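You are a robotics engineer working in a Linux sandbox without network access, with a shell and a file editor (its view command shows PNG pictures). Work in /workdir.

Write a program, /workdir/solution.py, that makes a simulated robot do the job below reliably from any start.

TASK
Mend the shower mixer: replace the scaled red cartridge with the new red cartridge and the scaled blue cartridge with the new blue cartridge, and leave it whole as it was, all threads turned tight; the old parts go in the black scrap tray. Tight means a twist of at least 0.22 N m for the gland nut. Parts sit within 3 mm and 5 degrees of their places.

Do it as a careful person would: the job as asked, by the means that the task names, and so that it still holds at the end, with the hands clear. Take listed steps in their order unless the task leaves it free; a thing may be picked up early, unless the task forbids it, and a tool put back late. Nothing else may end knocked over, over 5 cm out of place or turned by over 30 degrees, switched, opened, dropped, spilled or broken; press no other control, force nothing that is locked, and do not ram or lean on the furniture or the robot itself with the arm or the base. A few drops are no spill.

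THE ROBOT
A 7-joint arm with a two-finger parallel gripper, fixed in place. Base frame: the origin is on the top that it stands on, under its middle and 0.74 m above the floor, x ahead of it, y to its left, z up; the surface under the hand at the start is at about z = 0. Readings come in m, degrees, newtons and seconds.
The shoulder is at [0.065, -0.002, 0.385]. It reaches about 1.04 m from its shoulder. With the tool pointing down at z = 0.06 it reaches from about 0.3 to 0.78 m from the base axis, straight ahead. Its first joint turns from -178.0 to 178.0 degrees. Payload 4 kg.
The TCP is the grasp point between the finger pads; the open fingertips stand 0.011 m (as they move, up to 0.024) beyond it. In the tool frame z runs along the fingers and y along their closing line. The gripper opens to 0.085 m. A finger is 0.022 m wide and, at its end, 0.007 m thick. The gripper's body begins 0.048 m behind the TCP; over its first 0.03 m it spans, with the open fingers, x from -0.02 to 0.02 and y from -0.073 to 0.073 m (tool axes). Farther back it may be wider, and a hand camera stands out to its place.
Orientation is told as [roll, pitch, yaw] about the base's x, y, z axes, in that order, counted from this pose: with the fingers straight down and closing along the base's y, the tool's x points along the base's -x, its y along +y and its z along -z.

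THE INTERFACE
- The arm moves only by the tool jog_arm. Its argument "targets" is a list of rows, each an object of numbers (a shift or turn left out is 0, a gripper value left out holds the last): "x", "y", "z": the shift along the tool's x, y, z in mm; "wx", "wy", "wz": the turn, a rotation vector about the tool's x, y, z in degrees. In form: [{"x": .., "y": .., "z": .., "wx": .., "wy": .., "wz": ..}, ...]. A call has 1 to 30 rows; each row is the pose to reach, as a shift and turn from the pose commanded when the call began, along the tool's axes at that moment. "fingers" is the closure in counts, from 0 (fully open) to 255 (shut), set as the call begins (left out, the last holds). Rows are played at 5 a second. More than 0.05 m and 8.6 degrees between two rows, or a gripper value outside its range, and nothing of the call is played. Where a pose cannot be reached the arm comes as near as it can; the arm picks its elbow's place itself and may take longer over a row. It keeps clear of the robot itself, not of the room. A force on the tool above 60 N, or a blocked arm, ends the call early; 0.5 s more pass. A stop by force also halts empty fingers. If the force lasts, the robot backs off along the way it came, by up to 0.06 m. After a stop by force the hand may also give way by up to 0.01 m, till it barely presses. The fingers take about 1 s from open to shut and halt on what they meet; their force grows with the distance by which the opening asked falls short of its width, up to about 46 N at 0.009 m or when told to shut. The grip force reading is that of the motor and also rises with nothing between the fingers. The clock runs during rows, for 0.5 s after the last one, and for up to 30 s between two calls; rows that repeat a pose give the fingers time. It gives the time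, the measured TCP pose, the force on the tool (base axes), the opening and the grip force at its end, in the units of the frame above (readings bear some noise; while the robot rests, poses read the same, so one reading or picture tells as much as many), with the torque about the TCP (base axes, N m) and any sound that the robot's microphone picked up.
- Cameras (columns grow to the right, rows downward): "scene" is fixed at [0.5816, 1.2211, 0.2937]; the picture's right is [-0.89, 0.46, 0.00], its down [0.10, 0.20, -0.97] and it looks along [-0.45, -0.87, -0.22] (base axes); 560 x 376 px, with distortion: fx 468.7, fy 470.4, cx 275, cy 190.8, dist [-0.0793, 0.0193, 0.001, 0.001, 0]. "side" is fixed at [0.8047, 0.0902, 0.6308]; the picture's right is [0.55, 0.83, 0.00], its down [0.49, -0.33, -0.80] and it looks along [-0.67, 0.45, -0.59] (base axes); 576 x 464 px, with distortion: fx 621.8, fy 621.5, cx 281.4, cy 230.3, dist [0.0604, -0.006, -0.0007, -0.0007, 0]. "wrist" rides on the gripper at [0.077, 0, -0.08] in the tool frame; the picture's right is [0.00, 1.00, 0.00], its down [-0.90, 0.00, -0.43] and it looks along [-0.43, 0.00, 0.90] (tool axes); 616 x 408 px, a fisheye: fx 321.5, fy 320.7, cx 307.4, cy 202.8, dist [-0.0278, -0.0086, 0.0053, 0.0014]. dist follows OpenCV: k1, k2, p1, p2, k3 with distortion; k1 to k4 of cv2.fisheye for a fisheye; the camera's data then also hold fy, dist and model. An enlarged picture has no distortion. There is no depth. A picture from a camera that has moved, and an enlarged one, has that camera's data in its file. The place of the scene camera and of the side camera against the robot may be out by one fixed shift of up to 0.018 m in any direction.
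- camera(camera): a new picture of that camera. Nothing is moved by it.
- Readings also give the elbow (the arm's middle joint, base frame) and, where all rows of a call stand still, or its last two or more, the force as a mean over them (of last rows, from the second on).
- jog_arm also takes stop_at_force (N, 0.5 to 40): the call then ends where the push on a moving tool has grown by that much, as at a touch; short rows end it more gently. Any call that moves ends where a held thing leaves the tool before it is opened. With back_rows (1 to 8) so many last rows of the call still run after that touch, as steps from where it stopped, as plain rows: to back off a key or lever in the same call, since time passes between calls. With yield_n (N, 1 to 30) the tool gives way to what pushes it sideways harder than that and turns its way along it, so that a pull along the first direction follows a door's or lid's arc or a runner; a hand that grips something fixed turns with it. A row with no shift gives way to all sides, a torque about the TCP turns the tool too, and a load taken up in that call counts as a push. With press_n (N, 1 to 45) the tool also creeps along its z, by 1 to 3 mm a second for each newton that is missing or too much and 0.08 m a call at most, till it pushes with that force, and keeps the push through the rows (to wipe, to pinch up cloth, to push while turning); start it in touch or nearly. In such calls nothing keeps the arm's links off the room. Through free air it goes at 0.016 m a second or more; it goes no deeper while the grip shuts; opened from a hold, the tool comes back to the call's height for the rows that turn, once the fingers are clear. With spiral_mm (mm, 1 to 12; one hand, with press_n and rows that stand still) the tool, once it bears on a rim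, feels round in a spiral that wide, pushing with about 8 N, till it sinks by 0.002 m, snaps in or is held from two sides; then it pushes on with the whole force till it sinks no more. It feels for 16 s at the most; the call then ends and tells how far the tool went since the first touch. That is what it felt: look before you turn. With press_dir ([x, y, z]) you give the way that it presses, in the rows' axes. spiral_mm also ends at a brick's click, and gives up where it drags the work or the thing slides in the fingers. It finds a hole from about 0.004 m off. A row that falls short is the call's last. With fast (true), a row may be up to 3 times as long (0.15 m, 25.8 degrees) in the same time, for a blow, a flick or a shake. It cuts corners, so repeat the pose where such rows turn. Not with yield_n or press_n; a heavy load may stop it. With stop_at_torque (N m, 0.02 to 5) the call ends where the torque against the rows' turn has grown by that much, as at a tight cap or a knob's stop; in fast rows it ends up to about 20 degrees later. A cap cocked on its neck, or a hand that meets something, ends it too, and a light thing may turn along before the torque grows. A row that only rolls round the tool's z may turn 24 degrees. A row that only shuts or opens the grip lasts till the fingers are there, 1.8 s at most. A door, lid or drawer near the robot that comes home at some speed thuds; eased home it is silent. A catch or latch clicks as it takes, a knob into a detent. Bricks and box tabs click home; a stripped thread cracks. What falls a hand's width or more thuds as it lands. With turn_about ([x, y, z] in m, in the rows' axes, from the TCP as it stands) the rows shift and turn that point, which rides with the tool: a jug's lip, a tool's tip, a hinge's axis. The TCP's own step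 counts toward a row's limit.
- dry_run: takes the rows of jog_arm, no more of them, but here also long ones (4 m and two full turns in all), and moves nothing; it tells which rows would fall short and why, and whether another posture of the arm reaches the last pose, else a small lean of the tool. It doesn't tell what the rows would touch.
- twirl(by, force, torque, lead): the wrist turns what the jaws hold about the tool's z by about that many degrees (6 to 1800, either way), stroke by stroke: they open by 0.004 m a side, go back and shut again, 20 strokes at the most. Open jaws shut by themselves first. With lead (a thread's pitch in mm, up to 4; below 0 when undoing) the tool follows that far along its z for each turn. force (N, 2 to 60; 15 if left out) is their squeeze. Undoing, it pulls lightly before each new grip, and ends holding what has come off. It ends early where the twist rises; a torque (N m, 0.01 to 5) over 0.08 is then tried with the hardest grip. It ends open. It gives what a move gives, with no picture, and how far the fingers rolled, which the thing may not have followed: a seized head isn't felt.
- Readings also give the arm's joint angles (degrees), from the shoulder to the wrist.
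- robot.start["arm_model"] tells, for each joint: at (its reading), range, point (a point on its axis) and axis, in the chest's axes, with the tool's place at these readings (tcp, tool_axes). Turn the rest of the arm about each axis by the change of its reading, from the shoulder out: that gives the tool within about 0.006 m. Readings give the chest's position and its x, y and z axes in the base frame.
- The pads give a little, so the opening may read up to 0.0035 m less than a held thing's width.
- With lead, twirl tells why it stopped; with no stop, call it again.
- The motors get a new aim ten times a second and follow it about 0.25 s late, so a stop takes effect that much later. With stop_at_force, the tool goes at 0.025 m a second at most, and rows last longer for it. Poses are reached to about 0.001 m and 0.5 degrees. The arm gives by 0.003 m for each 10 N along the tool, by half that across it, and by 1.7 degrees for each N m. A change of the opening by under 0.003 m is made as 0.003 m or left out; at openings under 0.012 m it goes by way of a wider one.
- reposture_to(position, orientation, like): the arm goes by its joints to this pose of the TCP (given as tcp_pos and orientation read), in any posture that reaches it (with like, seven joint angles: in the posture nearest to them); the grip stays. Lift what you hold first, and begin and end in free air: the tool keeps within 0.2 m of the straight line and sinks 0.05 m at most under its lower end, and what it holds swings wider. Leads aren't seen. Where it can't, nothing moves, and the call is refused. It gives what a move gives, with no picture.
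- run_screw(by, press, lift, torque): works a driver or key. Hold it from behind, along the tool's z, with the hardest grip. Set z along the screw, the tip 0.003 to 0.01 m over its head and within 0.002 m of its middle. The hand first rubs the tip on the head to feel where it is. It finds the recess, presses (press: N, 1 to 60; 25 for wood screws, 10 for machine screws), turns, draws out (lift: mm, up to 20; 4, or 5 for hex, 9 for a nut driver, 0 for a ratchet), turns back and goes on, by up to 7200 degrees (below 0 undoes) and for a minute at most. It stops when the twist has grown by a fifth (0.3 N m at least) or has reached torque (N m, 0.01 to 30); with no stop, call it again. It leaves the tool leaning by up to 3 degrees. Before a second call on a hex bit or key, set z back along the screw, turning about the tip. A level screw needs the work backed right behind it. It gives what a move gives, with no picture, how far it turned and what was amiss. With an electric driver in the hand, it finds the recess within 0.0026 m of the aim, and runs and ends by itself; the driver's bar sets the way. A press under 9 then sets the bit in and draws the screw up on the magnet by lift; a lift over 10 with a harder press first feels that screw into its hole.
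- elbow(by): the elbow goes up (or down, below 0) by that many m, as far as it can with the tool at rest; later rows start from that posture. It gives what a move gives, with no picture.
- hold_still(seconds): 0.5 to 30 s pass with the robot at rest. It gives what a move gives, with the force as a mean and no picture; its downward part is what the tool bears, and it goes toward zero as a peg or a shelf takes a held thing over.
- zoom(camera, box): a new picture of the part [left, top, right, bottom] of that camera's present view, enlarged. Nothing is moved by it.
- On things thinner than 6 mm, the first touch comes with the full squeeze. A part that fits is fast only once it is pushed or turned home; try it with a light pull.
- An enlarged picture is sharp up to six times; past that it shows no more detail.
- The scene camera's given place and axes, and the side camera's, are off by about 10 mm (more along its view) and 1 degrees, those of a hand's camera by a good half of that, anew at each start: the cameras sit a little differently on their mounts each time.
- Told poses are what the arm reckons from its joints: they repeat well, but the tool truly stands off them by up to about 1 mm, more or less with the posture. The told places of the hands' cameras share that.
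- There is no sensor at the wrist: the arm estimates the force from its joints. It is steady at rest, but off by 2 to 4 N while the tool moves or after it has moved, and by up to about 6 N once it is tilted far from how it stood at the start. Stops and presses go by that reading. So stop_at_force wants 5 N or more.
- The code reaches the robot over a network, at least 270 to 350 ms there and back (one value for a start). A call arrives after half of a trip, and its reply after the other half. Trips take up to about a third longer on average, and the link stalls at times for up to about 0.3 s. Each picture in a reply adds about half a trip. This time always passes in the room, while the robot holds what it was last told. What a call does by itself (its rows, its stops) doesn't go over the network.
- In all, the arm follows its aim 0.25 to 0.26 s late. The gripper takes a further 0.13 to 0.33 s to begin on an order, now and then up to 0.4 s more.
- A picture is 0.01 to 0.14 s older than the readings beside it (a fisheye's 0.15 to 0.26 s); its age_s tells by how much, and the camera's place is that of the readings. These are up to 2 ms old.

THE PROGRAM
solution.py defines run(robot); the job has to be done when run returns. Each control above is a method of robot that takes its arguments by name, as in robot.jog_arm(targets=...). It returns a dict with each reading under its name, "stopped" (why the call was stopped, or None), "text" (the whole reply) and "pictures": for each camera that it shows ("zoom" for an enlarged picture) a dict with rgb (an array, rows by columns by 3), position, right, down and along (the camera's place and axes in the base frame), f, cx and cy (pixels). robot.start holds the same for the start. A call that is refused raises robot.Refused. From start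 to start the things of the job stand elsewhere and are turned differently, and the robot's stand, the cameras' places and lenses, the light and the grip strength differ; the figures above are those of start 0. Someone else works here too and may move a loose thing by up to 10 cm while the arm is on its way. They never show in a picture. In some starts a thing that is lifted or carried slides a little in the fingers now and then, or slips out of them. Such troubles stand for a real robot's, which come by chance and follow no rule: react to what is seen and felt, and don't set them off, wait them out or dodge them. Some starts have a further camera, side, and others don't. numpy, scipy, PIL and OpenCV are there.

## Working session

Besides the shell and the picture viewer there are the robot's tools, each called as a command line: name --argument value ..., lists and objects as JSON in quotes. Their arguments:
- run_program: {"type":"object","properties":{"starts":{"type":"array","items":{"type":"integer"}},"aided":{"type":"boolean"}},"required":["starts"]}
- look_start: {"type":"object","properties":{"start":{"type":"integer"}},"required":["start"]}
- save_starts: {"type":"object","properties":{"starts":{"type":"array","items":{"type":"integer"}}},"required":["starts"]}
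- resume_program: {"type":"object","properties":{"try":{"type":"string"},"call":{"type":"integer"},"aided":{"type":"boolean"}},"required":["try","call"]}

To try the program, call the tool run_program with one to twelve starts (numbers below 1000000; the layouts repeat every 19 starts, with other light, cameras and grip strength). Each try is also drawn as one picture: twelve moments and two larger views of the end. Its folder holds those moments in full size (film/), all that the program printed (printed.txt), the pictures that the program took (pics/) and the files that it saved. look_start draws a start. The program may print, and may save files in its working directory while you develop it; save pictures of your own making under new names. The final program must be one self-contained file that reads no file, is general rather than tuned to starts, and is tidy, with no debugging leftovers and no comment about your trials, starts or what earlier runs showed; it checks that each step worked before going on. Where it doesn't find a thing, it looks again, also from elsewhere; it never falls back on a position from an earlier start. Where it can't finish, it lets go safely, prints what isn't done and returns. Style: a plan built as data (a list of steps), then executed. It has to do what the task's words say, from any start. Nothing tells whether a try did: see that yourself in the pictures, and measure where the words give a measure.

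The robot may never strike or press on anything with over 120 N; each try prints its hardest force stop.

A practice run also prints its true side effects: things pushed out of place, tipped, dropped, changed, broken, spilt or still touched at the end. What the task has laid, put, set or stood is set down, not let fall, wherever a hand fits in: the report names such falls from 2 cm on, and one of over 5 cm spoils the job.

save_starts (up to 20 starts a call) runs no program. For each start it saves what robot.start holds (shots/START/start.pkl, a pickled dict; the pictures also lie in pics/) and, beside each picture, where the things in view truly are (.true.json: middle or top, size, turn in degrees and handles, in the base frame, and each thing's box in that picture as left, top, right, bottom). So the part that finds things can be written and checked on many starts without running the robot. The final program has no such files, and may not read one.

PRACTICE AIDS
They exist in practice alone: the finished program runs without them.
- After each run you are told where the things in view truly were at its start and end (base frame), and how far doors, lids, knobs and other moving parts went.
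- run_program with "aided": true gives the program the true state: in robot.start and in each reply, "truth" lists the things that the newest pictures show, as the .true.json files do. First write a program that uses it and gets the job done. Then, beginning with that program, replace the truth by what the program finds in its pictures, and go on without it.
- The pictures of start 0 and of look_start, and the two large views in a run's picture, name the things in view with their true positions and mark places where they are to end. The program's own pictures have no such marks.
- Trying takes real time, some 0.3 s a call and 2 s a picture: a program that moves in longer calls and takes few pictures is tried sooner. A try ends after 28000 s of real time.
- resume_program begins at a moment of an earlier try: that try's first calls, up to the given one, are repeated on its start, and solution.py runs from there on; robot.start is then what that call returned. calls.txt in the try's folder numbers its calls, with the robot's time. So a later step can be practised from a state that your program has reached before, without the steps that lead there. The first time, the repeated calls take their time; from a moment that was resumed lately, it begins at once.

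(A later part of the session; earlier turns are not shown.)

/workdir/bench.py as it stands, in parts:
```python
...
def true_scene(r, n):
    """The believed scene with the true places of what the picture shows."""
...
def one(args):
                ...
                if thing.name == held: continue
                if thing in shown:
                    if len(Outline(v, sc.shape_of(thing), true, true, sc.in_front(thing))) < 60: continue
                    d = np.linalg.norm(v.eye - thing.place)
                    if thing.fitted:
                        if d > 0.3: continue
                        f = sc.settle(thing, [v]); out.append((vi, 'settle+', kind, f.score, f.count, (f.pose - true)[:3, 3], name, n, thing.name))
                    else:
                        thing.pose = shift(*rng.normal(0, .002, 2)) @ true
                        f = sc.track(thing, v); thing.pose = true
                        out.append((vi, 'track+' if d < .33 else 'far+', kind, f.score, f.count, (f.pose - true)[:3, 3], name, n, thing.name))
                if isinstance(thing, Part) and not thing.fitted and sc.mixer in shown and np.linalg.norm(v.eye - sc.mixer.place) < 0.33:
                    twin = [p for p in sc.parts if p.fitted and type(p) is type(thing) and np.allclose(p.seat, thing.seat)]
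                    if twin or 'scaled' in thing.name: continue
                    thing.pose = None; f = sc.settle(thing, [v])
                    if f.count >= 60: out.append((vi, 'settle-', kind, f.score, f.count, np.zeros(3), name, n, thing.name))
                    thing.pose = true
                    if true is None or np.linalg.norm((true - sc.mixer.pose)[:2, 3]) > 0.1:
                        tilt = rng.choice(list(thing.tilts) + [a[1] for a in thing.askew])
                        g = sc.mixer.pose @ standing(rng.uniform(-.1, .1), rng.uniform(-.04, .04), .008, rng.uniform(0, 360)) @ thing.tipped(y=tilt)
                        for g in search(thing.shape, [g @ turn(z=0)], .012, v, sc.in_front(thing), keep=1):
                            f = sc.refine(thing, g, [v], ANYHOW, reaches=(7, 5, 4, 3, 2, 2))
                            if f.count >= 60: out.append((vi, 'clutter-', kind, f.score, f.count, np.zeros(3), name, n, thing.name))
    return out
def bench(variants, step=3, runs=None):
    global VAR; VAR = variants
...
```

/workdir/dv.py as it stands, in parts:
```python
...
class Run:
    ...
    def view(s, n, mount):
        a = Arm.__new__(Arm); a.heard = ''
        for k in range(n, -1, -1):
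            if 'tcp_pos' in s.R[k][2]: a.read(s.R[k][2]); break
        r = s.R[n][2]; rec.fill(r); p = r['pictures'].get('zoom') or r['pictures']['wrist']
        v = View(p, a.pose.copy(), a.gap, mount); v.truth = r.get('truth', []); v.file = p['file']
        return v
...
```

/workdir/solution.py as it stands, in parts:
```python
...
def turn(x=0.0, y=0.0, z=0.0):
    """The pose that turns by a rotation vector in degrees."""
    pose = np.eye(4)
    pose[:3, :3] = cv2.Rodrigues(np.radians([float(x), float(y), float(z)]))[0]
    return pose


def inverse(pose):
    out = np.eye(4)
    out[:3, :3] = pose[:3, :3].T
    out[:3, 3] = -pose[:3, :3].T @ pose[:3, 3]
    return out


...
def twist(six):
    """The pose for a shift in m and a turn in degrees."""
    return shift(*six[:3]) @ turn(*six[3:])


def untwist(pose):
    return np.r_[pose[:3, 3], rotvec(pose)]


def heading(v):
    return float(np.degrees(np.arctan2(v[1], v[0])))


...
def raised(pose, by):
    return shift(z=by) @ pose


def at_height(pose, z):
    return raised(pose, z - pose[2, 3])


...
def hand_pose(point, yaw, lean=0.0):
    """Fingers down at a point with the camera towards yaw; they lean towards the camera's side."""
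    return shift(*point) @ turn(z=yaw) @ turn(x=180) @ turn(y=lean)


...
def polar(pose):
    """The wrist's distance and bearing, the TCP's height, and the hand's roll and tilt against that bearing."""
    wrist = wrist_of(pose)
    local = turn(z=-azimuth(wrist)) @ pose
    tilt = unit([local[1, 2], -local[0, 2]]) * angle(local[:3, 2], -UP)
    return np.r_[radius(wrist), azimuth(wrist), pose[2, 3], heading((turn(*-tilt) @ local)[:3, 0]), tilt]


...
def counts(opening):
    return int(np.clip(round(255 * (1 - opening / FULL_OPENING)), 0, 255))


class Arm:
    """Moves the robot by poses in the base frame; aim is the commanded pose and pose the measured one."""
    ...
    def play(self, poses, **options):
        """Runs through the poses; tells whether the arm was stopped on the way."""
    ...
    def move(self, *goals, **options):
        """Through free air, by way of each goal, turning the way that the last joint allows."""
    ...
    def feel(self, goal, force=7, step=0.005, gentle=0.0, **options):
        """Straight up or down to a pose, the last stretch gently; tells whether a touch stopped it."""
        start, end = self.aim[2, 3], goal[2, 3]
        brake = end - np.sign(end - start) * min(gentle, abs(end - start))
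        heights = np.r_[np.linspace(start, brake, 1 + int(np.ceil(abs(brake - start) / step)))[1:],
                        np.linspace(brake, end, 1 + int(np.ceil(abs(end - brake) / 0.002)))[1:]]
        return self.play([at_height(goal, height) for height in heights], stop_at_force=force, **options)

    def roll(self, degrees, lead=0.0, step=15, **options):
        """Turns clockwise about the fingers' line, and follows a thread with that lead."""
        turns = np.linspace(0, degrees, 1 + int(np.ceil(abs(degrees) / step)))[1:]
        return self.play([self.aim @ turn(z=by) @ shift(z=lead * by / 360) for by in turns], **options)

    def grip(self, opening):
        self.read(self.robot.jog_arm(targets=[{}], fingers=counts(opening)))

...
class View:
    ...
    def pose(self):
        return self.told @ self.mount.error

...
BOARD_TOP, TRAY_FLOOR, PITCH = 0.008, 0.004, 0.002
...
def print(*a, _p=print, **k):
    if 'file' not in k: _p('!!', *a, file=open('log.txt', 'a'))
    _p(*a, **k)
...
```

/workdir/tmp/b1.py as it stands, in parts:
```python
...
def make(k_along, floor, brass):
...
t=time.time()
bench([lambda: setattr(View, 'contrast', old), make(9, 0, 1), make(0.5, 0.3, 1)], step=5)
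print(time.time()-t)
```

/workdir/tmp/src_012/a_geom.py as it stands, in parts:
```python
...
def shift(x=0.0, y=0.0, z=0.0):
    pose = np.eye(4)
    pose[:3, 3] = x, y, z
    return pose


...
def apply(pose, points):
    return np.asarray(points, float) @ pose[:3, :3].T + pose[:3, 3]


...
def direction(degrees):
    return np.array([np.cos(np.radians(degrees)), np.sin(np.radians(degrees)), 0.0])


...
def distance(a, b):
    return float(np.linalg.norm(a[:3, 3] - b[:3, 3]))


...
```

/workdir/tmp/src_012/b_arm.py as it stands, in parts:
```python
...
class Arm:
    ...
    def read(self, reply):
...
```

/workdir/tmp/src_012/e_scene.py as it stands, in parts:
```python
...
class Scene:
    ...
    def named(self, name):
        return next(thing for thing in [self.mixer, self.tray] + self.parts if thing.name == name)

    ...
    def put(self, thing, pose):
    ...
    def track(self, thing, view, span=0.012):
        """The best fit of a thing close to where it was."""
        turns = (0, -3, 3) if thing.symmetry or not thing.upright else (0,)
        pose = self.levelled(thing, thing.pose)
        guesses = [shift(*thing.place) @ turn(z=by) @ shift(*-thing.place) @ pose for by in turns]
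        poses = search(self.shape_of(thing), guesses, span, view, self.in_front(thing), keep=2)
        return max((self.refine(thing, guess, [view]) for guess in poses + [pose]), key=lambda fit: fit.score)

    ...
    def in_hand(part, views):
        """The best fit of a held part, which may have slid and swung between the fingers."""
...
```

```bash
cd /workdir && sed -n 255,281p runs/012_start130/log.txt | cut -c1-200; echo; sed -n 355,388p runs/012_start116/log.txt | cut -c1-170
```

```text
    discover blue gland nut: none cpu0
  look #302 t856.2 p[769.0, -126.0, 359.0] roll-0 lean35
    discover blue gland nut: none cpu0
!! tighten blue gland nut: the blue gland nut is nowhere in sight
  feel #303 [768.7, -126.4, 358.6] -> False p[768.6, -126.5, 358.7] roll-0 lean34.6 F[-1.5, -1.3, -0.5] Tz0.33 gap0.0853
  look #305 t864.4 p[346.0, 472.0, 199.0] roll110 lean0
  look #307 t867.9 p[343.0, 470.0, 200.0] roll-0 lean0
  look #310 t874.5 p[344.0, 470.0, 201.0] roll-110 lean0
    settle #310 blue gland nut: s0.50 n462 [343.5, 470.1, 54.7] y-177.1 t0.1  err [-0.5, 0.1, -0.3] cpu1
    pin_down blue gland nut: none cpu0
  EXAMINED blue gland nut True True [343.5, 470.1, 54.7] y-177.1 t0.1 [{'centre': [0.444, 0.474, 0.06], 'yaw': -24.0, 'tilt': 0}, {'centre': [0.344, 0.47, 0.066], 'yaw': 2.0, 'tilt': 0}]
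  look #312 t878.4 p[344.0, 470.0, 168.0] roll-86 lean0
    track #312 mixer: s0.47 n759 [393.5, 472.1, -0.4] y-177.8 t0.0 d[-0.2, 0.1, 0.1] r[-0.0, -0.1, 0.0] err [-0.5, 0.1, -0.4] cpu0
    settle #312 blue gland nut: s0.59 n135 [343.4, 470.2, 54.8] y-177.9 t0.0 d[0.1, 0.0, 0.1] r[0.0, -0.0, -0.8] err [-0.6, 0.2, -0.2] cpu1
  look #314 t882.8 p[344.0, 470.0, 169.0] roll-27 lean0
    track #314 mixer: s0.56 n787 [393.5, 471.8, -0.5] y-177.8 t0.0 d[0.1, -0.3, -0.1] r[0.0, -0.0, 0.0] err [-0.5, -0.2, -0.5] cpu0
    settle #314 blue gland nut: s0.62 n134 [343.4, 470.0, 54.6] y-178.6 t0.0 d[-0.1, 0.1, -0.1] r[0.0, 0.0, -0.7] err [-0.6, -0.0, -0.4] cpu1
  feel #315 [343.4, 470.0, 79.6] -> False p[342.9, 470.3, 79.9] roll-28 lean0.1 F[-1.1, -0.4, 1.7] Tz0.28 gap0.0552
  feel #317 [343.4, 470.0, 85.6] -> True p[342.7, 469.3, 79.9] roll-28 lean0.2 F[-0.6, -4.0, 1.1] Tz0.16 gap0.0388
  roll #319 -177.5 -> True p[344.5, 470.1, 79.4] roll-22 lean0.2 F[1.5, 2.6, 0.1] Tz0.11 gap0.0388
  roll #320 -172.0 -> False p[346.2, 471.8, 82.3] roll150 lean0.4 F[4.2, 1.0, 0.6] Tz0.06 gap0.0388
  roll #322 300.0 -> False p[342.6, 469.7, 80.6] roll-150 lean0.2 F[-1.2, -0.2, 0.3] Tz0.08 gap0.0552
  roll #324 -2.5 -> False p[345.2, 468.7, 81.1] roll-148 lean0.4 F[1.8, -1.6, 1.9] Tz0.2 gap0.0388
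  feel #325 [343.4, 470.0, 86.6] -> False p[344.4, 468.9, 85.4] roll-148 lean0.4 F[2.7, -0.3, -2.7] Tz-0.03 gap0.0388
  feel #326 [343.4, 470.0, 170.3] -> False p[343.3, 469.1, 170.2] roll-148 lean0.2 F[-0.7, 0.0, -1.4] Tz0.14 gap0.0388
  look #329 t920.9 p[328.0, 495.0, 171.0] roll-119 lean0
    track #329 mixer: s0.16 n799 [393.9, 476.0, -0.3] y-174.4 t0.0 d[0.4, 4.2, 0.2] r[0.0, -0.0, 3.4] err [0.9, -10.0, -0.3] cpu0

    discover blue gland nut: none cpu0
  look #408 t1033.0 p[122.0, 718.0, 360.0] roll0 lean35
    discover blue gland nut: none cpu0
  look #410 t1038.9 p[758.0, 174.0, 361.0] roll0 lean35
    discover blue gland nut: none cpu0
  look #412 t1042.1 p[629.0, -0.0, 360.0] roll-0 lean22
    discover blue gland nut: none cpu0
  look #414 t1044.9 p[473.0, -73.0, 360.0] roll-0 lean0
    discover blue gland nut: none cpu0
  look #416 t1048.2 p[769.0, -124.0, 360.0] roll-0 lean35
    discover blue gland nut: none cpu0
!! tighten blue gland nut: the blue gland nut is nowhere in sight
  feel #417 [769.1, -124.8, 359.9] -> False p[769.1, -124.5, 359.7] roll-0 lean34.9 F[-0.6, -0.2, 0.0] Tz0.0 gap0.0852
  look #419 t1055.6 p[419.0, 425.0, 201.0] roll-110 lean0
  look #421 t1059.2 p[420.0, 425.0, 200.0] roll0 lean0
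  look #424 t1065.6 p[419.0, 425.0, 200.0] roll110 lean0
    settle #424 blue gland nut: s0.42 n412 [418.6, 425.1, 52.3] y-163.7 t0.1  err [0.6, 0.1, -2.7] cpu1
    pin_down blue gland nut: none cpu0
  EXAMINED blue gland nut True True [418.6, 425.1, 52.3] y-163.7 t0.1 [{'centre': [0.504, 0.477, 0.06], 'yaw': -10.0, 'tilt': 0}, {'centre': [0.418, 0.425, 0.066], 'yaw':
  look #426 t1070.3 p[418.0, 425.0, 168.0] roll56 lean0
    track #426 mixer: s0.60 n865 [461.5, 450.4, -0.0] y-148.8 t0.1 d[-0.0, -0.2, 0.1] r[-0.0, 0.1, 0.1] err [0.5, -0.6, -0.0] cpu0
    settle #426 blue gland nut: s0.64 n134 [418.9, 424.0, 52.6] y-164.2 t0.1 d[0.2, -0.9, 0.1] r[0.0, -0.0, -0.6] err [0.9, -1.0, -2.4] cpu1
  feel #427 [418.9, 424.0, 77.6] -> False p[419.0, 423.8, 77.8] roll56 lean0.1 F[0.3, 0.2, -0.1] Tz-0.01 gap0.0553
  feel #429 [418.9, 424.0, 83.6] -> True p[418.9, 423.6, 77.7] roll56 lean0.1 F[-0.4, 1.1, 0.5] Tz-0.08 gap0.0388
  roll #431 -94.0 -> True p[420.0, 421.1, 77.5] roll59 lean0.3 F[0.2, -2.2, 0.2] Tz-0.11 gap0.0393
  roll #432 -91.5 -> True p[420.6, 420.2, 77.6] roll60 lean0.3 F[1.9, -2.5, -0.8] Tz-0.01 gap0.0388
  roll #433 -90.5 -> True p[420.7, 420.0, 77.5] roll60 lean0.3 F[2.0, -0.7, -1.1] Tz0.0 gap0.0393
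  roll #434 -90.5 -> True p[421.8, 417.1, 77.5] roll61 lean0.6 F[2.1, -5.8, 0.8] Tz-0.02 gap0.0393
  roll #435 -89.5 -> True p[421.9, 416.6, 77.5] roll63 lean0.6 F[1.1, -2.5, -0.1] Tz-0.47 gap0.0393
  roll #436 -87.7 -> True p[423.0, 413.8, 77.3] roll64 lean0.9 F[3.0, -6.4, 0.6] Tz0.04 gap0.0417
  roll #437 -85.9 -> True p[425.4, 414.1, 77.6] roll79 lean0.9 F[2.5, -2.0, -0.4] Tz0.1 gap0.0
  roll #438 -71.4 -> False p[431.1, 413.8, 78.5] roll150 lean1.1 F[6.7, 0.2, -2.0] Tz-0.15 gap0.0
  roll #440 300.0 -> False p[426.1, 413.2, 78.1] roll-150 lean0.9 F[0.4, -0.7, -1.9] Tz-0.08 gap0.0556
!! tighten blue gland nut: the fingers missed the blue gland nut
```

```bash
cd /workdir && for s in runs/012_*; do awk -v s=${s: -3} '/^==/{if(on&&line)print s,line; on=($2=="tighten"); line=""} on&&/  roll #/{t=$0; sub(/.*Tz/,"",t); sub(/ gap.*/,"",t); r=$0; sub(/.* roll/,"",r); sub(/ .*/,"",r); if($3=="1.5") line=line" "t; else if($3>0) line=line" |"$3 ($5=="True"?"!":"") "("t")"}' $s/log.txt; done | cut -c1-330
```

```text
114  |251.2(0.09) |300.0(-0.07) |300.0(0.04) |168.8(0.14) |90!(-0.16) 0.28 0.53 0.69
115  |255.6(-0.11) |300.0(-0.11) |300.0(0.01) |164.4(0.03) |90!(-0.34) 0.35 0.52
115  |265.4(-0.01) |300.0(0.03) |300.0(0.01) |154.6(-0.01) |90!(-0.17) 0.08 0.35 0.48
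116  |255.4(0.02) |300.0(-0.03) |300.0(0.03) |164.6(0.0) |90!(0.01) 0.17 0.39 0.27 0.49 0.56
119  |275.6(0.1) |300.0(0.09) |300.0(0.09) |144.4(0.02) |90!(-0.32) 0.51 0.67
119  |282.1(0.06) |300.0(0.01) |300.0(-0.02) |137.9(0.07) |90!(-0.13) 0.31 0.4 0.36
120  |247.9(0.08) |300.0!(-0.05) 0.07 0.13 0.12 0.07 0.12 0.07 0.21 0.16 0.14 0.02 |87.5(-0.14) |300.0!(0.04) -0.03 0.05 -0.04 -0.04 -0.05 -0.07 -0.17 -0.17 -0.03 -0.19 |252.4!(-0.07) 0.01 -0.02 -0.07 0.0 -0.03 -0.05 -0.01 -0.04 -0.06 -0.06 |218.3(-0.02) |217.1(-0.16) |82.9!(0.01) 0.16 0.26 0.32
120  |250.1(0.22) |300.0(-0.05) |300.0(0.14) |169.9(0.09) |90!(0.14) 0.33 0.18 0.51 0.65
124  |302.7(-0.08) |300.0(-0.08) |300.0(0.07) |117.3(0.07) |90!(-0.16) 0.52 0.57
124  |283.7(-0.03) |300.0(0.04) |300.0(-0.08) |136.3(-0.25) |90!(0.02) -0.02 -0.01 0.03 0.0 0.03 0.04 -0.03 0.1 0.05 0.0 |90!(-0.05) 0.22 0.24 0.15 0.49 0.51
125  |294.0(0.04) |300.0(-0.01) |300.0(0.11) |126.0(0.03) |90!(-0.09) 0.5 0.61
127  |254.9(-0.05) |300.0(-0.09) |300.0(-0.03) |165.1(0.04) |90!(-0.15) 0.33 0.46
127  |251.0(-0.07) |300.0(0.06) |300.0(0.16) |169.0(0.01) |90!(-0.35) 0.43 0.48
130  |296.2(0.0) |300.0(0.11) |300.0(-0.05) |123.8(0.15) |90!(-0.14) 0.0 0.71 0.32
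132  |304.8(0.09) |300.0(0.04) |300.0(-0.09) |115.2(0.03) |90!(-0.43) 0.31 0.39
132  |302.5(0.11) |300.0(0.03) |300.0(0.13) |117.5(0.06) |90!(0.04) 0.13 0.54 0.57
```

```bash
cd /workdir && cat src/x_exp.py | head -40; grep -n -A12 "== fit red gland" runs/012_start124/log.txt | cut -c1-170; grep -h -A22 "== remove red gland" runs/012_start124/log.txt | cut -c1-150; python3 - <<'E'
import re
s=open('bench.py').read()
s=s.replace("""                        thing.pose = shift(*rng.normal(0, .002, 2)) @ true
                        f = sc.track(thing, v); thing.pose = true
""","""                        sc.put(thing, shift(*rng.normal(0, .002, 2)) @ true)
                        f = sc.track(thing, v); sc.put(thing, true)
                        if d < .33 and isinstance(thing, Part):
                            thing.pose = shift(*direction(rng.uniform(0, 360))[:2] * rng.uniform(.025, .06)) @ true
                            g = sc.track(thing, v); thing.pose = true
                            if g.count >= 60 and distance(g.pose, true) > .005: out.append((vi, 'track-', kind, g.score, g.count, np.zeros(3), name, n, thing.name))
""")
s=s.replace("""    return out
def bench""","""    for n in sorted(r.L):
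        st = r.L[n]
        if not st['held'] or n + 1 >= len(r.R) or r.R[n + 1][0] != 'zoom': continue
        sc, shown, held = true_scene(r, n); thing = sc.named(held)
        key = thing.name.replace(' handle', ' topped').replace('red gland', 'gland').replace('blue gland', 'gland')
        for vi, setup in enumerate(variants):
            setup(); vs = [r.view(n, sc.mount), r.view(n + 1, sc.mount)]
            thing.pose = st['things'][held]['pose']; f = sc.in_hand(thing, vs)
            mid = apply(f.pose, (0, 0, thing.shape.corners[:, 2].max() / 2))
            e = min([mid - np.array(t['centre']) for t in vs[0].truth if key in t['name']], key=np.linalg.norm)
            out.append((vi, 'hand+', held.replace('red ', '').replace('blue ', ''), f.score, f.count, vs[0].hand[:3, :3].T @ e, name, n, held))
    return out
def bench""")
open('bench.py','w').write(s)
s=open('tmp/b1.py').read()
s=s.replace("bench([lambda: setattr(View, 'contrast', old), make(9, 0, 1), make(0.5, 0.3, 1)], step=5)","bench([make(9, 0, 1), make(9, 0.3, 1), make(0.8, 0.3, 1), make(0.55, 0.3, 1)], step=3)")
open('tmp/b1.py','w').write(s)
E
OMP_NUM_THREADS=1 nohup python3 tmp/b1.py > tmp/b1.txt 2>&1 &
```

```text
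def P(*a):
    with open('log.txt','a') as f: print(*a,file=f)
def run(robot):
    a=Arm(robot)
    def log(tag):
        r=a.reply; P(tag,r['t'],np.round(a.pose[:3,3]*1000,1),'e',np.round((a.pose-a.aim)[:3,3]*1000,1),'yaw',r['orientation'][2],'dy',round(rotvec(inverse(a.aim)@a.pose)[2],1),'F',r['force'],'T',r['torque'],'gap',r['finger_gap'],'q',[round(r['joint angles'][i]) for i in (0,2,6)],(r['stopped'] or '')[:40],a.heard)
    def pic(*n):
        r=robot.camera(camera='wrist')
        if n: P('     ',[(t['name'][:10],t.get('centre'),t.get('yaw'),t.get('tilt')) for t in r['truth'] if any(k in t['name'] for k in n)])
    def zoom(box=(188,120,428,360)): robot.zoom(camera='wrist',box=list(box))
    def slow(dz,step=.002,**k):
        n=int(np.ceil(abs(dz)/step)); return a.play([raised(a.aim,dz*(i+1)/n) for i in range(n)],**k)
    def stroke(deg,lead,rate=15,**k):
        n=int(np.ceil(abs(deg)/rate)); s=a.aim
        return a.play([s@turn(z=deg*(i+1)/n)@shift(z=lead*deg/360*(i+1)/n) for i in range(n)],**k)
    t=[t for t in robot.start['truth'] if 'shower' in t['name']][0]
    M=np.array(t['centre']); yaw=t['yaw']; u=direction(yaw); v=direction(yaw+90); red=M-.05*u; blue=M+.05*u
    mode={75:0,70:1,74:2,64:3}[int(yaw)]
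    H=lambda p,z,yaw: hand_pose([p[0],p[1],z],yaw)
    az=azimuth(M); Y=yaw-90
    a.move(at_height(a.aim,0.38),H(M,.38,az)); log('start')
    def tolerance(name,ref,zs,depth,offs):
        for dx,dy in offs:
            a.move(at_height(ref,zs)@shift(dx/1000,dy/1000),step=.01); slow(-depth,stop_at_force=6); log(f'{name} {dx} {dy}')
            a.move(at_height(a.aim,zs),step=.01)
    park=[M-.13*v-.05*u,M-.13*v+.05*u]
    for h,q in zip((red,blue),park):
        a.move(H(h,.16,Y)); pic(); a.move(H(h,.11,Y)); a.grip(0); log('handle'); ref=a.pose.copy()
        a.move(H(h,.15,Y),step=.01); pic()
        if mode==0 and h is red: tolerance('H',ref,.143,.02,[(1,0),(-1,0),(2,0),(-2,0),(0,2),(0,-2),(3,0),(0,3)]); pic('red top','body')
        a.move(H(h,.15,Y),H(q,.15,Y),H(q,.032,Y)); slow(-.008,stop_at_force=6); a.grip(.06); a.move(H(q,.11,Y)); pic(); a.move(H(q,.15,Y))
    a.grip(.085); a.move(H(M,.15,yaw)); pic(); a.move(H(M,.088,yaw)); a.grip(0); ref=a.pose.copy(); a.move(H(M,.135,yaw),step=.01); pic()
    if mode==1: tolerance('P',ref,.131,.018,[(1,0),(-1,0),(2,0),(-2,0),(0,1),(0,-1),(0,2),(3,0)]); pic('plate','body')
    Q=M-.21*v; a.move(H(M,.135,yaw),H(Q,.135,yaw),H(Q,.03,yaw)); slow(-.015,stop_at_force=6); log('plate'); a.grip(.07); a.move(H(Q,.15,yaw)); pic()
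    if mode<2:
        a.move(H(red,.15,Y)); pic(); a.move(H(red,.074,Y)); a.grip(0); log('gripped')
        for j in range(5): stroke(-3,.002,3); log('undo')
        stroke(-60,.002); log('undo')
        stroke(50,.002); log('in')
        for j in range(30):
104:== fit red gland nut #117 t340.1 real1063
105-  look #119 t344.1 p[209.0, 548.0, 169.0] roll-30 lean0
106-    track #119 red gland nut: s0.58 n153 [208.4, 547.9, 0.1] y134.9 t0.0 d[0.2, -0.0, 0.1] r[-0.0, 0.0, 0.2] err [0.4, 0.9, 0.1] cpu0
107-  feel #120 [208.4, 547.9, 25.1] -> False p[209.1, 548.5, 24.3] roll-30 lean0.1 F[-2.0, -0.4, -0.8] Tz0.21 gap0.0551
108-  feel #122 [208.4, 547.9, 169.2] -> False p[208.7, 547.8, 169.7] roll-30 lean0.2 F[0.3, 1.2, -1.3] Tz-0.01 gap0.0389
109-  look #124 t362.7 p[284.0, 375.0, 169.0] roll-29 lean0
110-    track #124 mixer: s0.62 n746 [322.0, 438.2, -0.0] y75.0 t0.1 d[0.2, 0.3, 0.2] r[0.0, -0.0, -0.1] err [0.0, 1.2, -0.0] cpu0
111-    in_hand #125 red gland nut: s0.72 n101 [282.6, 374.7, 144.6] y119.9 t0.2 d[-0.7, 0.4, 0.1] r[-0.1, 0.0, -0.1] err [-0.4, 0.7, 0.6] cpu0
112-  feel #127 [310.5, 389.9, 122.0] -> False p[310.4, 390.4, 121.5] roll-27 lean0.4 F[1.3, -2.7, -1.8] Tz0.06 gap0.0389
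113-  feel #128 [310.5, 389.9, 74.0] -> True p[310.2, 390.0, 79.9] roll-27 lean0.2 F[-0.2, -1.6, -0.4] Tz-0.03 gap0.0389
114-  look #132 t378.2 p[311.0, 390.0, 168.0] roll-27 lean0
115-    track #132 mixer: s0.68 n852 [321.8, 438.2, 0.1] y74.8 t0.1 d[-0.2, -0.0, 0.1] r[0.0, 0.0, -0.1] err [-0.2, 1.2, 0.1] cpu0
116-    settle #132 red gland nut: s0.67 n135 [308.6, 389.8, 55.0] y120.3 t0.1 d[-0.1, -0.1, 0.0] r[-0.0, 0.0, 0.5] err [-0.4, 0.8, 0.0] cpu1
== remove red gland nut #56 t164.3 real574
  look #59 t171.3 p[309.0, 390.0, 168.0] roll-132 lean0
    track #59 mixer: s0.70 n856 [322.1, 438.0, 0.2] y75.0 t0.1 d[0.1, 0.5, -0.0] r[0.1, -0.1, 0.0] err [0.0, 1.0, 0.2] cpu0
    settle #59 red gland nut: s0.64 n134 [309.0, 389.6, 49.1] y75.0 t0.1 d[-0.1, -0.1, 0.0] r[0.0, 0.0, 0.0] err [0.0, 0.5, 0.1] cpu1
  feel #60 [309.0, 389.5, 74.1] -> False p[309.1, 388.8, 73.7] roll-132 lean0.0 F[0.1, -0.1, -1.1] Tz0.09 gap0.0551
  roll #62 -282.4 -> False p[309.4, 388.9, 75.9] roll150 lean0.2 F[1.9, -1.1, 1.8] Tz0.01 gap0.0389
  roll #64 300.0 -> False p[308.6, 389.2, 75.8] roll-150 lean0.1 F[-0.1, -2.4, -1.2] Tz0.14 gap0.0551
  roll #66 -300.0 -> False p[309.6, 389.0, 77.7] roll151 lean0.1 F[-2.4, 0.5, -1.7] Tz0.19 gap0.0389
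  roll #68 300.0 -> False p[308.7, 390.0, 77.5] roll-150 lean0.2 F[-0.4, -0.9, -0.3] Tz-0.12 gap0.0551
  roll #70 -300.0 -> False p[310.2, 389.5, 79.1] roll150 lean0.1 F[2.0, -0.5, -1.8] Tz-0.15 gap0.0389
  roll #72 300.0 -> False p[309.0, 389.3, 78.8] roll-151 lean0.2 F[-0.3, 0.8, 0.0] Tz-0.1 gap0.0554
  roll #74 -300.0 -> False p[309.2, 389.1, 80.5] roll150 lean0.1 F[1.2, 0.6, -0.8] Tz0.2 gap0.0389
  roll #76 300.0 -> False p[308.7, 390.0, 81.0] roll-151 lean0.2 F[-0.1, -1.6, -1.6] Tz0.0 gap0.0551
  roll #78 -47.6 -> False p[309.0, 389.2, 80.6] roll-102 lean0.1 F[-2.7, -1.1, 1.2] Tz0.2 gap0.0389
  feel #79 [309.0, 389.5, 86.9] -> False p[308.7, 388.9, 86.3] roll-103 lean0.1 F[1.4, -1.0, -3.3] Tz0.03 gap0.0389
  feel #80 [309.0, 389.5, 169.7] -> False p[308.8, 389.6, 169.6] roll-103 lean0.1 F[0.8, -2.4, -1.7] Tz0.12 gap0.0389
  look #83 t248.3 p[208.0, 547.0, 169.0] roll-90 lean0
    in_hand #83 red gland nut: s0.62 n101 [208.7, 547.2, 144.1] y134.9 t0.3 d[1.0, -0.1, -0.6] r[-0.0, -0.2, -0.0] err [-0.4, 0.3, 1.1] cpu1
    bare True [207.5, 547.5, 0.0] y135.0 t0.0
  feel #85 [207.3, 547.4, 15.2] -> True p[207.4, 547.6, 26.0] roll-90 lean0.1 F[-1.4, -0.5, 1.1] Tz0.02 gap0.0389
  look #89 t263.3 p[207.0, 547.0, 168.0] roll-90 lean0
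    track #89 red gland nut: s0.58 n153 [208.2, 548.0, 0.0] y134.8 t0.0 d[0.7, 0.5, 0.0] r[0.0, -0.0, -0.2] err [0.2, 1.0, 0.0] cpu0
== scrap scaled red cartridge #89 t263.3 real875
```

```bash
cd /workdir && cat > tmp/x_nut.py <<'E'
def P(*a):
    with open('log.txt','a') as f: print(*a,file=f)
def run(robot):
    a=Arm(robot)
    def log(tag):
        r=a.reply; P(tag,np.round(a.pose[:3,3]*1000,1),'roll',round(polar(a.pose)[3],1),'F',r['force'],'Tz',r['torque'][2],'gap',r['finger_gap'],(r['stopped'] or '')[:60],a.heard); a.heard=''
    def pic():
        r=robot.camera(camera='wrist'); P('     ',[(t['name'][:10],t.get('centre'),t.get('yaw'),t.get('tilt')) for t in r['truth'] if any(k in t['name'] for k in ('nut','body'))])
    base=hand_pose((.3088,.3898,.080),120.3+30+60*round((heading(a.aim[:3,0])-150.3)/60))
    base=base@turn(z=-60)
    a.move(at_height(base,.168)); a.feel(base,fingers=counts(.055)); a.grip(0); log('gripped'); pic()
    def free():
        s=a.aim; held=a.feel(raised(s,.006),step=.002); log(f'pull held={held}')
        if held: a.play([s])
        return not held
    def again():
        a.feel(at_height(base,.088)); a.feel(at_height(base,.074),step=.003,gentle=.014); log('placed'); a.play([base]); a.grip(.055); a.grip(0); pic()
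    for cw,pull in ((0,0),(0,.002),(15,0),(45,0),(100,0),(190,0),(0,.004)):
        P('=== cw',cw,'pull',pull)
        if free(): again()
        a.play([base]); 
        if cw:
            a.roll(cw,PITCH); log('in'); a.roll(-cw,PITCH); log('back')
        a.play([raised(base,pull)]); log('start'); T=[]; ok=True
        for k in range(14):
            a.roll(-2 if k<8 else -4,PITCH); T.append(a.twist)
            if len(T)>1 and max(T[-2:])<-.5: ok=False; break
        P('   T',T); log('reversed'); pic()
        back=np.linspace(1,0,5)[1:]; d=untwist(inverse(base)@a.aim)
        if ok and free():
            a.feel(raised(a.aim,.004)); a.play([at_height(base@twist(d*s),a.aim[2,3]) for s in back]); again()
        else: a.play([base@twist(d*s) for s in back])
E
cat src/[ab]_*.py > solution.py; echo "PITCH=0.002" >> solution.py; cat tmp/x_nut.py >> solution.py; python3 -c "import solution"; grep -n -E "^ *13[0-3]" runs/012_start124/calls.txt | cut -c1-150
```

```text
130:130 376.5 s jog_arm
131:131 378.2 s jog_arm
132:132 378.6 s camera
133:133 384.9 s jog_arm
```

resume_program --try "012_start124" --call 132 --aided true

```text
start 124: the program ran to its end; ended at 621 s after 193 calls; force stops 0; side effects: mixer nut1 is still touched; picture: runs/013_start124/film.png
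truly, at the start (base frame, m): shower mixer body middle [0.322, 0.437, 0.03], turned 75.0 degrees; new red cartridge middle [0.482, 0.051, 0.043], turned 40.0 degrees; new blue cartridge middle [0.4, 0.168, 0.043], turned 95.0 degrees; cover plate middle [0.322, 0.437, 0.076], turned 75.0 degrees; gland nut middle [0.309, 0.389, 0.06], turned 75.0 degrees; red topped handle middle [0.309, 0.389, 0.101], turned 75.0 degrees; gland nut middle [0.335, 0.486, 0.06], turned 75.0 degrees; blue topped handle middle [0.335, 0.486, 0.101], turned 75.0 degrees; black scrap tray top [0.365, 0.685, 0.004], turned 86.0 degrees; mixer leaflet middle [0.016, 0.509, 0.133], turned 70.0 degrees; scrap tray middle [0.365, 0.685, 0.014], turned 86.0 degrees
truly, at the end (base frame, m): shower mixer body middle [0.32, 0.436, 0.03], turned 77.0 degrees; new red cartridge middle [0.309, 0.388, 0.075], turned 100.0 degrees; new blue cartridge middle [0.4, 0.168, 0.043], turned 95.0 degrees; cover plate middle [0.448, 0.413, 0.005], turned 75.0 degrees; gland nut middle [0.309, 0.388, 0.066], turned -119.0 degrees; red topped handle middle [0.538, 0.322, 0.018], turned 60.0 degrees; gland nut middle [0.331, 0.485, 0.06], turned 77.0 degrees; blue topped handle middle [0.193, 0.442, 0.018], turned 90.0 degrees; scaled red cartridge middle [0.364, 0.661, 0.039], turned 120.0 degrees; scaled blue cartridge middle [0.331, 0.485, 0.075], turned 77.0 degrees; black scrap tray top [0.365, 0.685, 0.004], turned 86.0 degrees; mixer leaflet middle [0.016, 0.509, 0.133], turned 70.0 degrees; cartridge board middle [0.415, 0.112, 0.01], turned 83.0 degrees; scrap tray middle [0.365, 0.685, 0.014], turned 86.0 degrees; brown carton back bottom flap middle [0.339, 0.3, -0.344], turned to 0.0 degrees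 (shut 90.0, open 0.0); end disc middle [0.36, 0.035, -0.172], turned 90.0 degrees
truly, parts that move: brown carton back bottom flap turns from 90 (shut) to 0 (open) degrees: 0 at the start, 0 to 0 on the way, 0 at the end; brown carton back top flap turns from 90 (shut) to 0 (open) degrees: 0 at the start, 0 to 0 on the way, 0 at the end; brown carton back wall turns from 90 (shut) to 0 (open) degrees: 178 at the start, 178 to 178 on the way, 178 at the end
```

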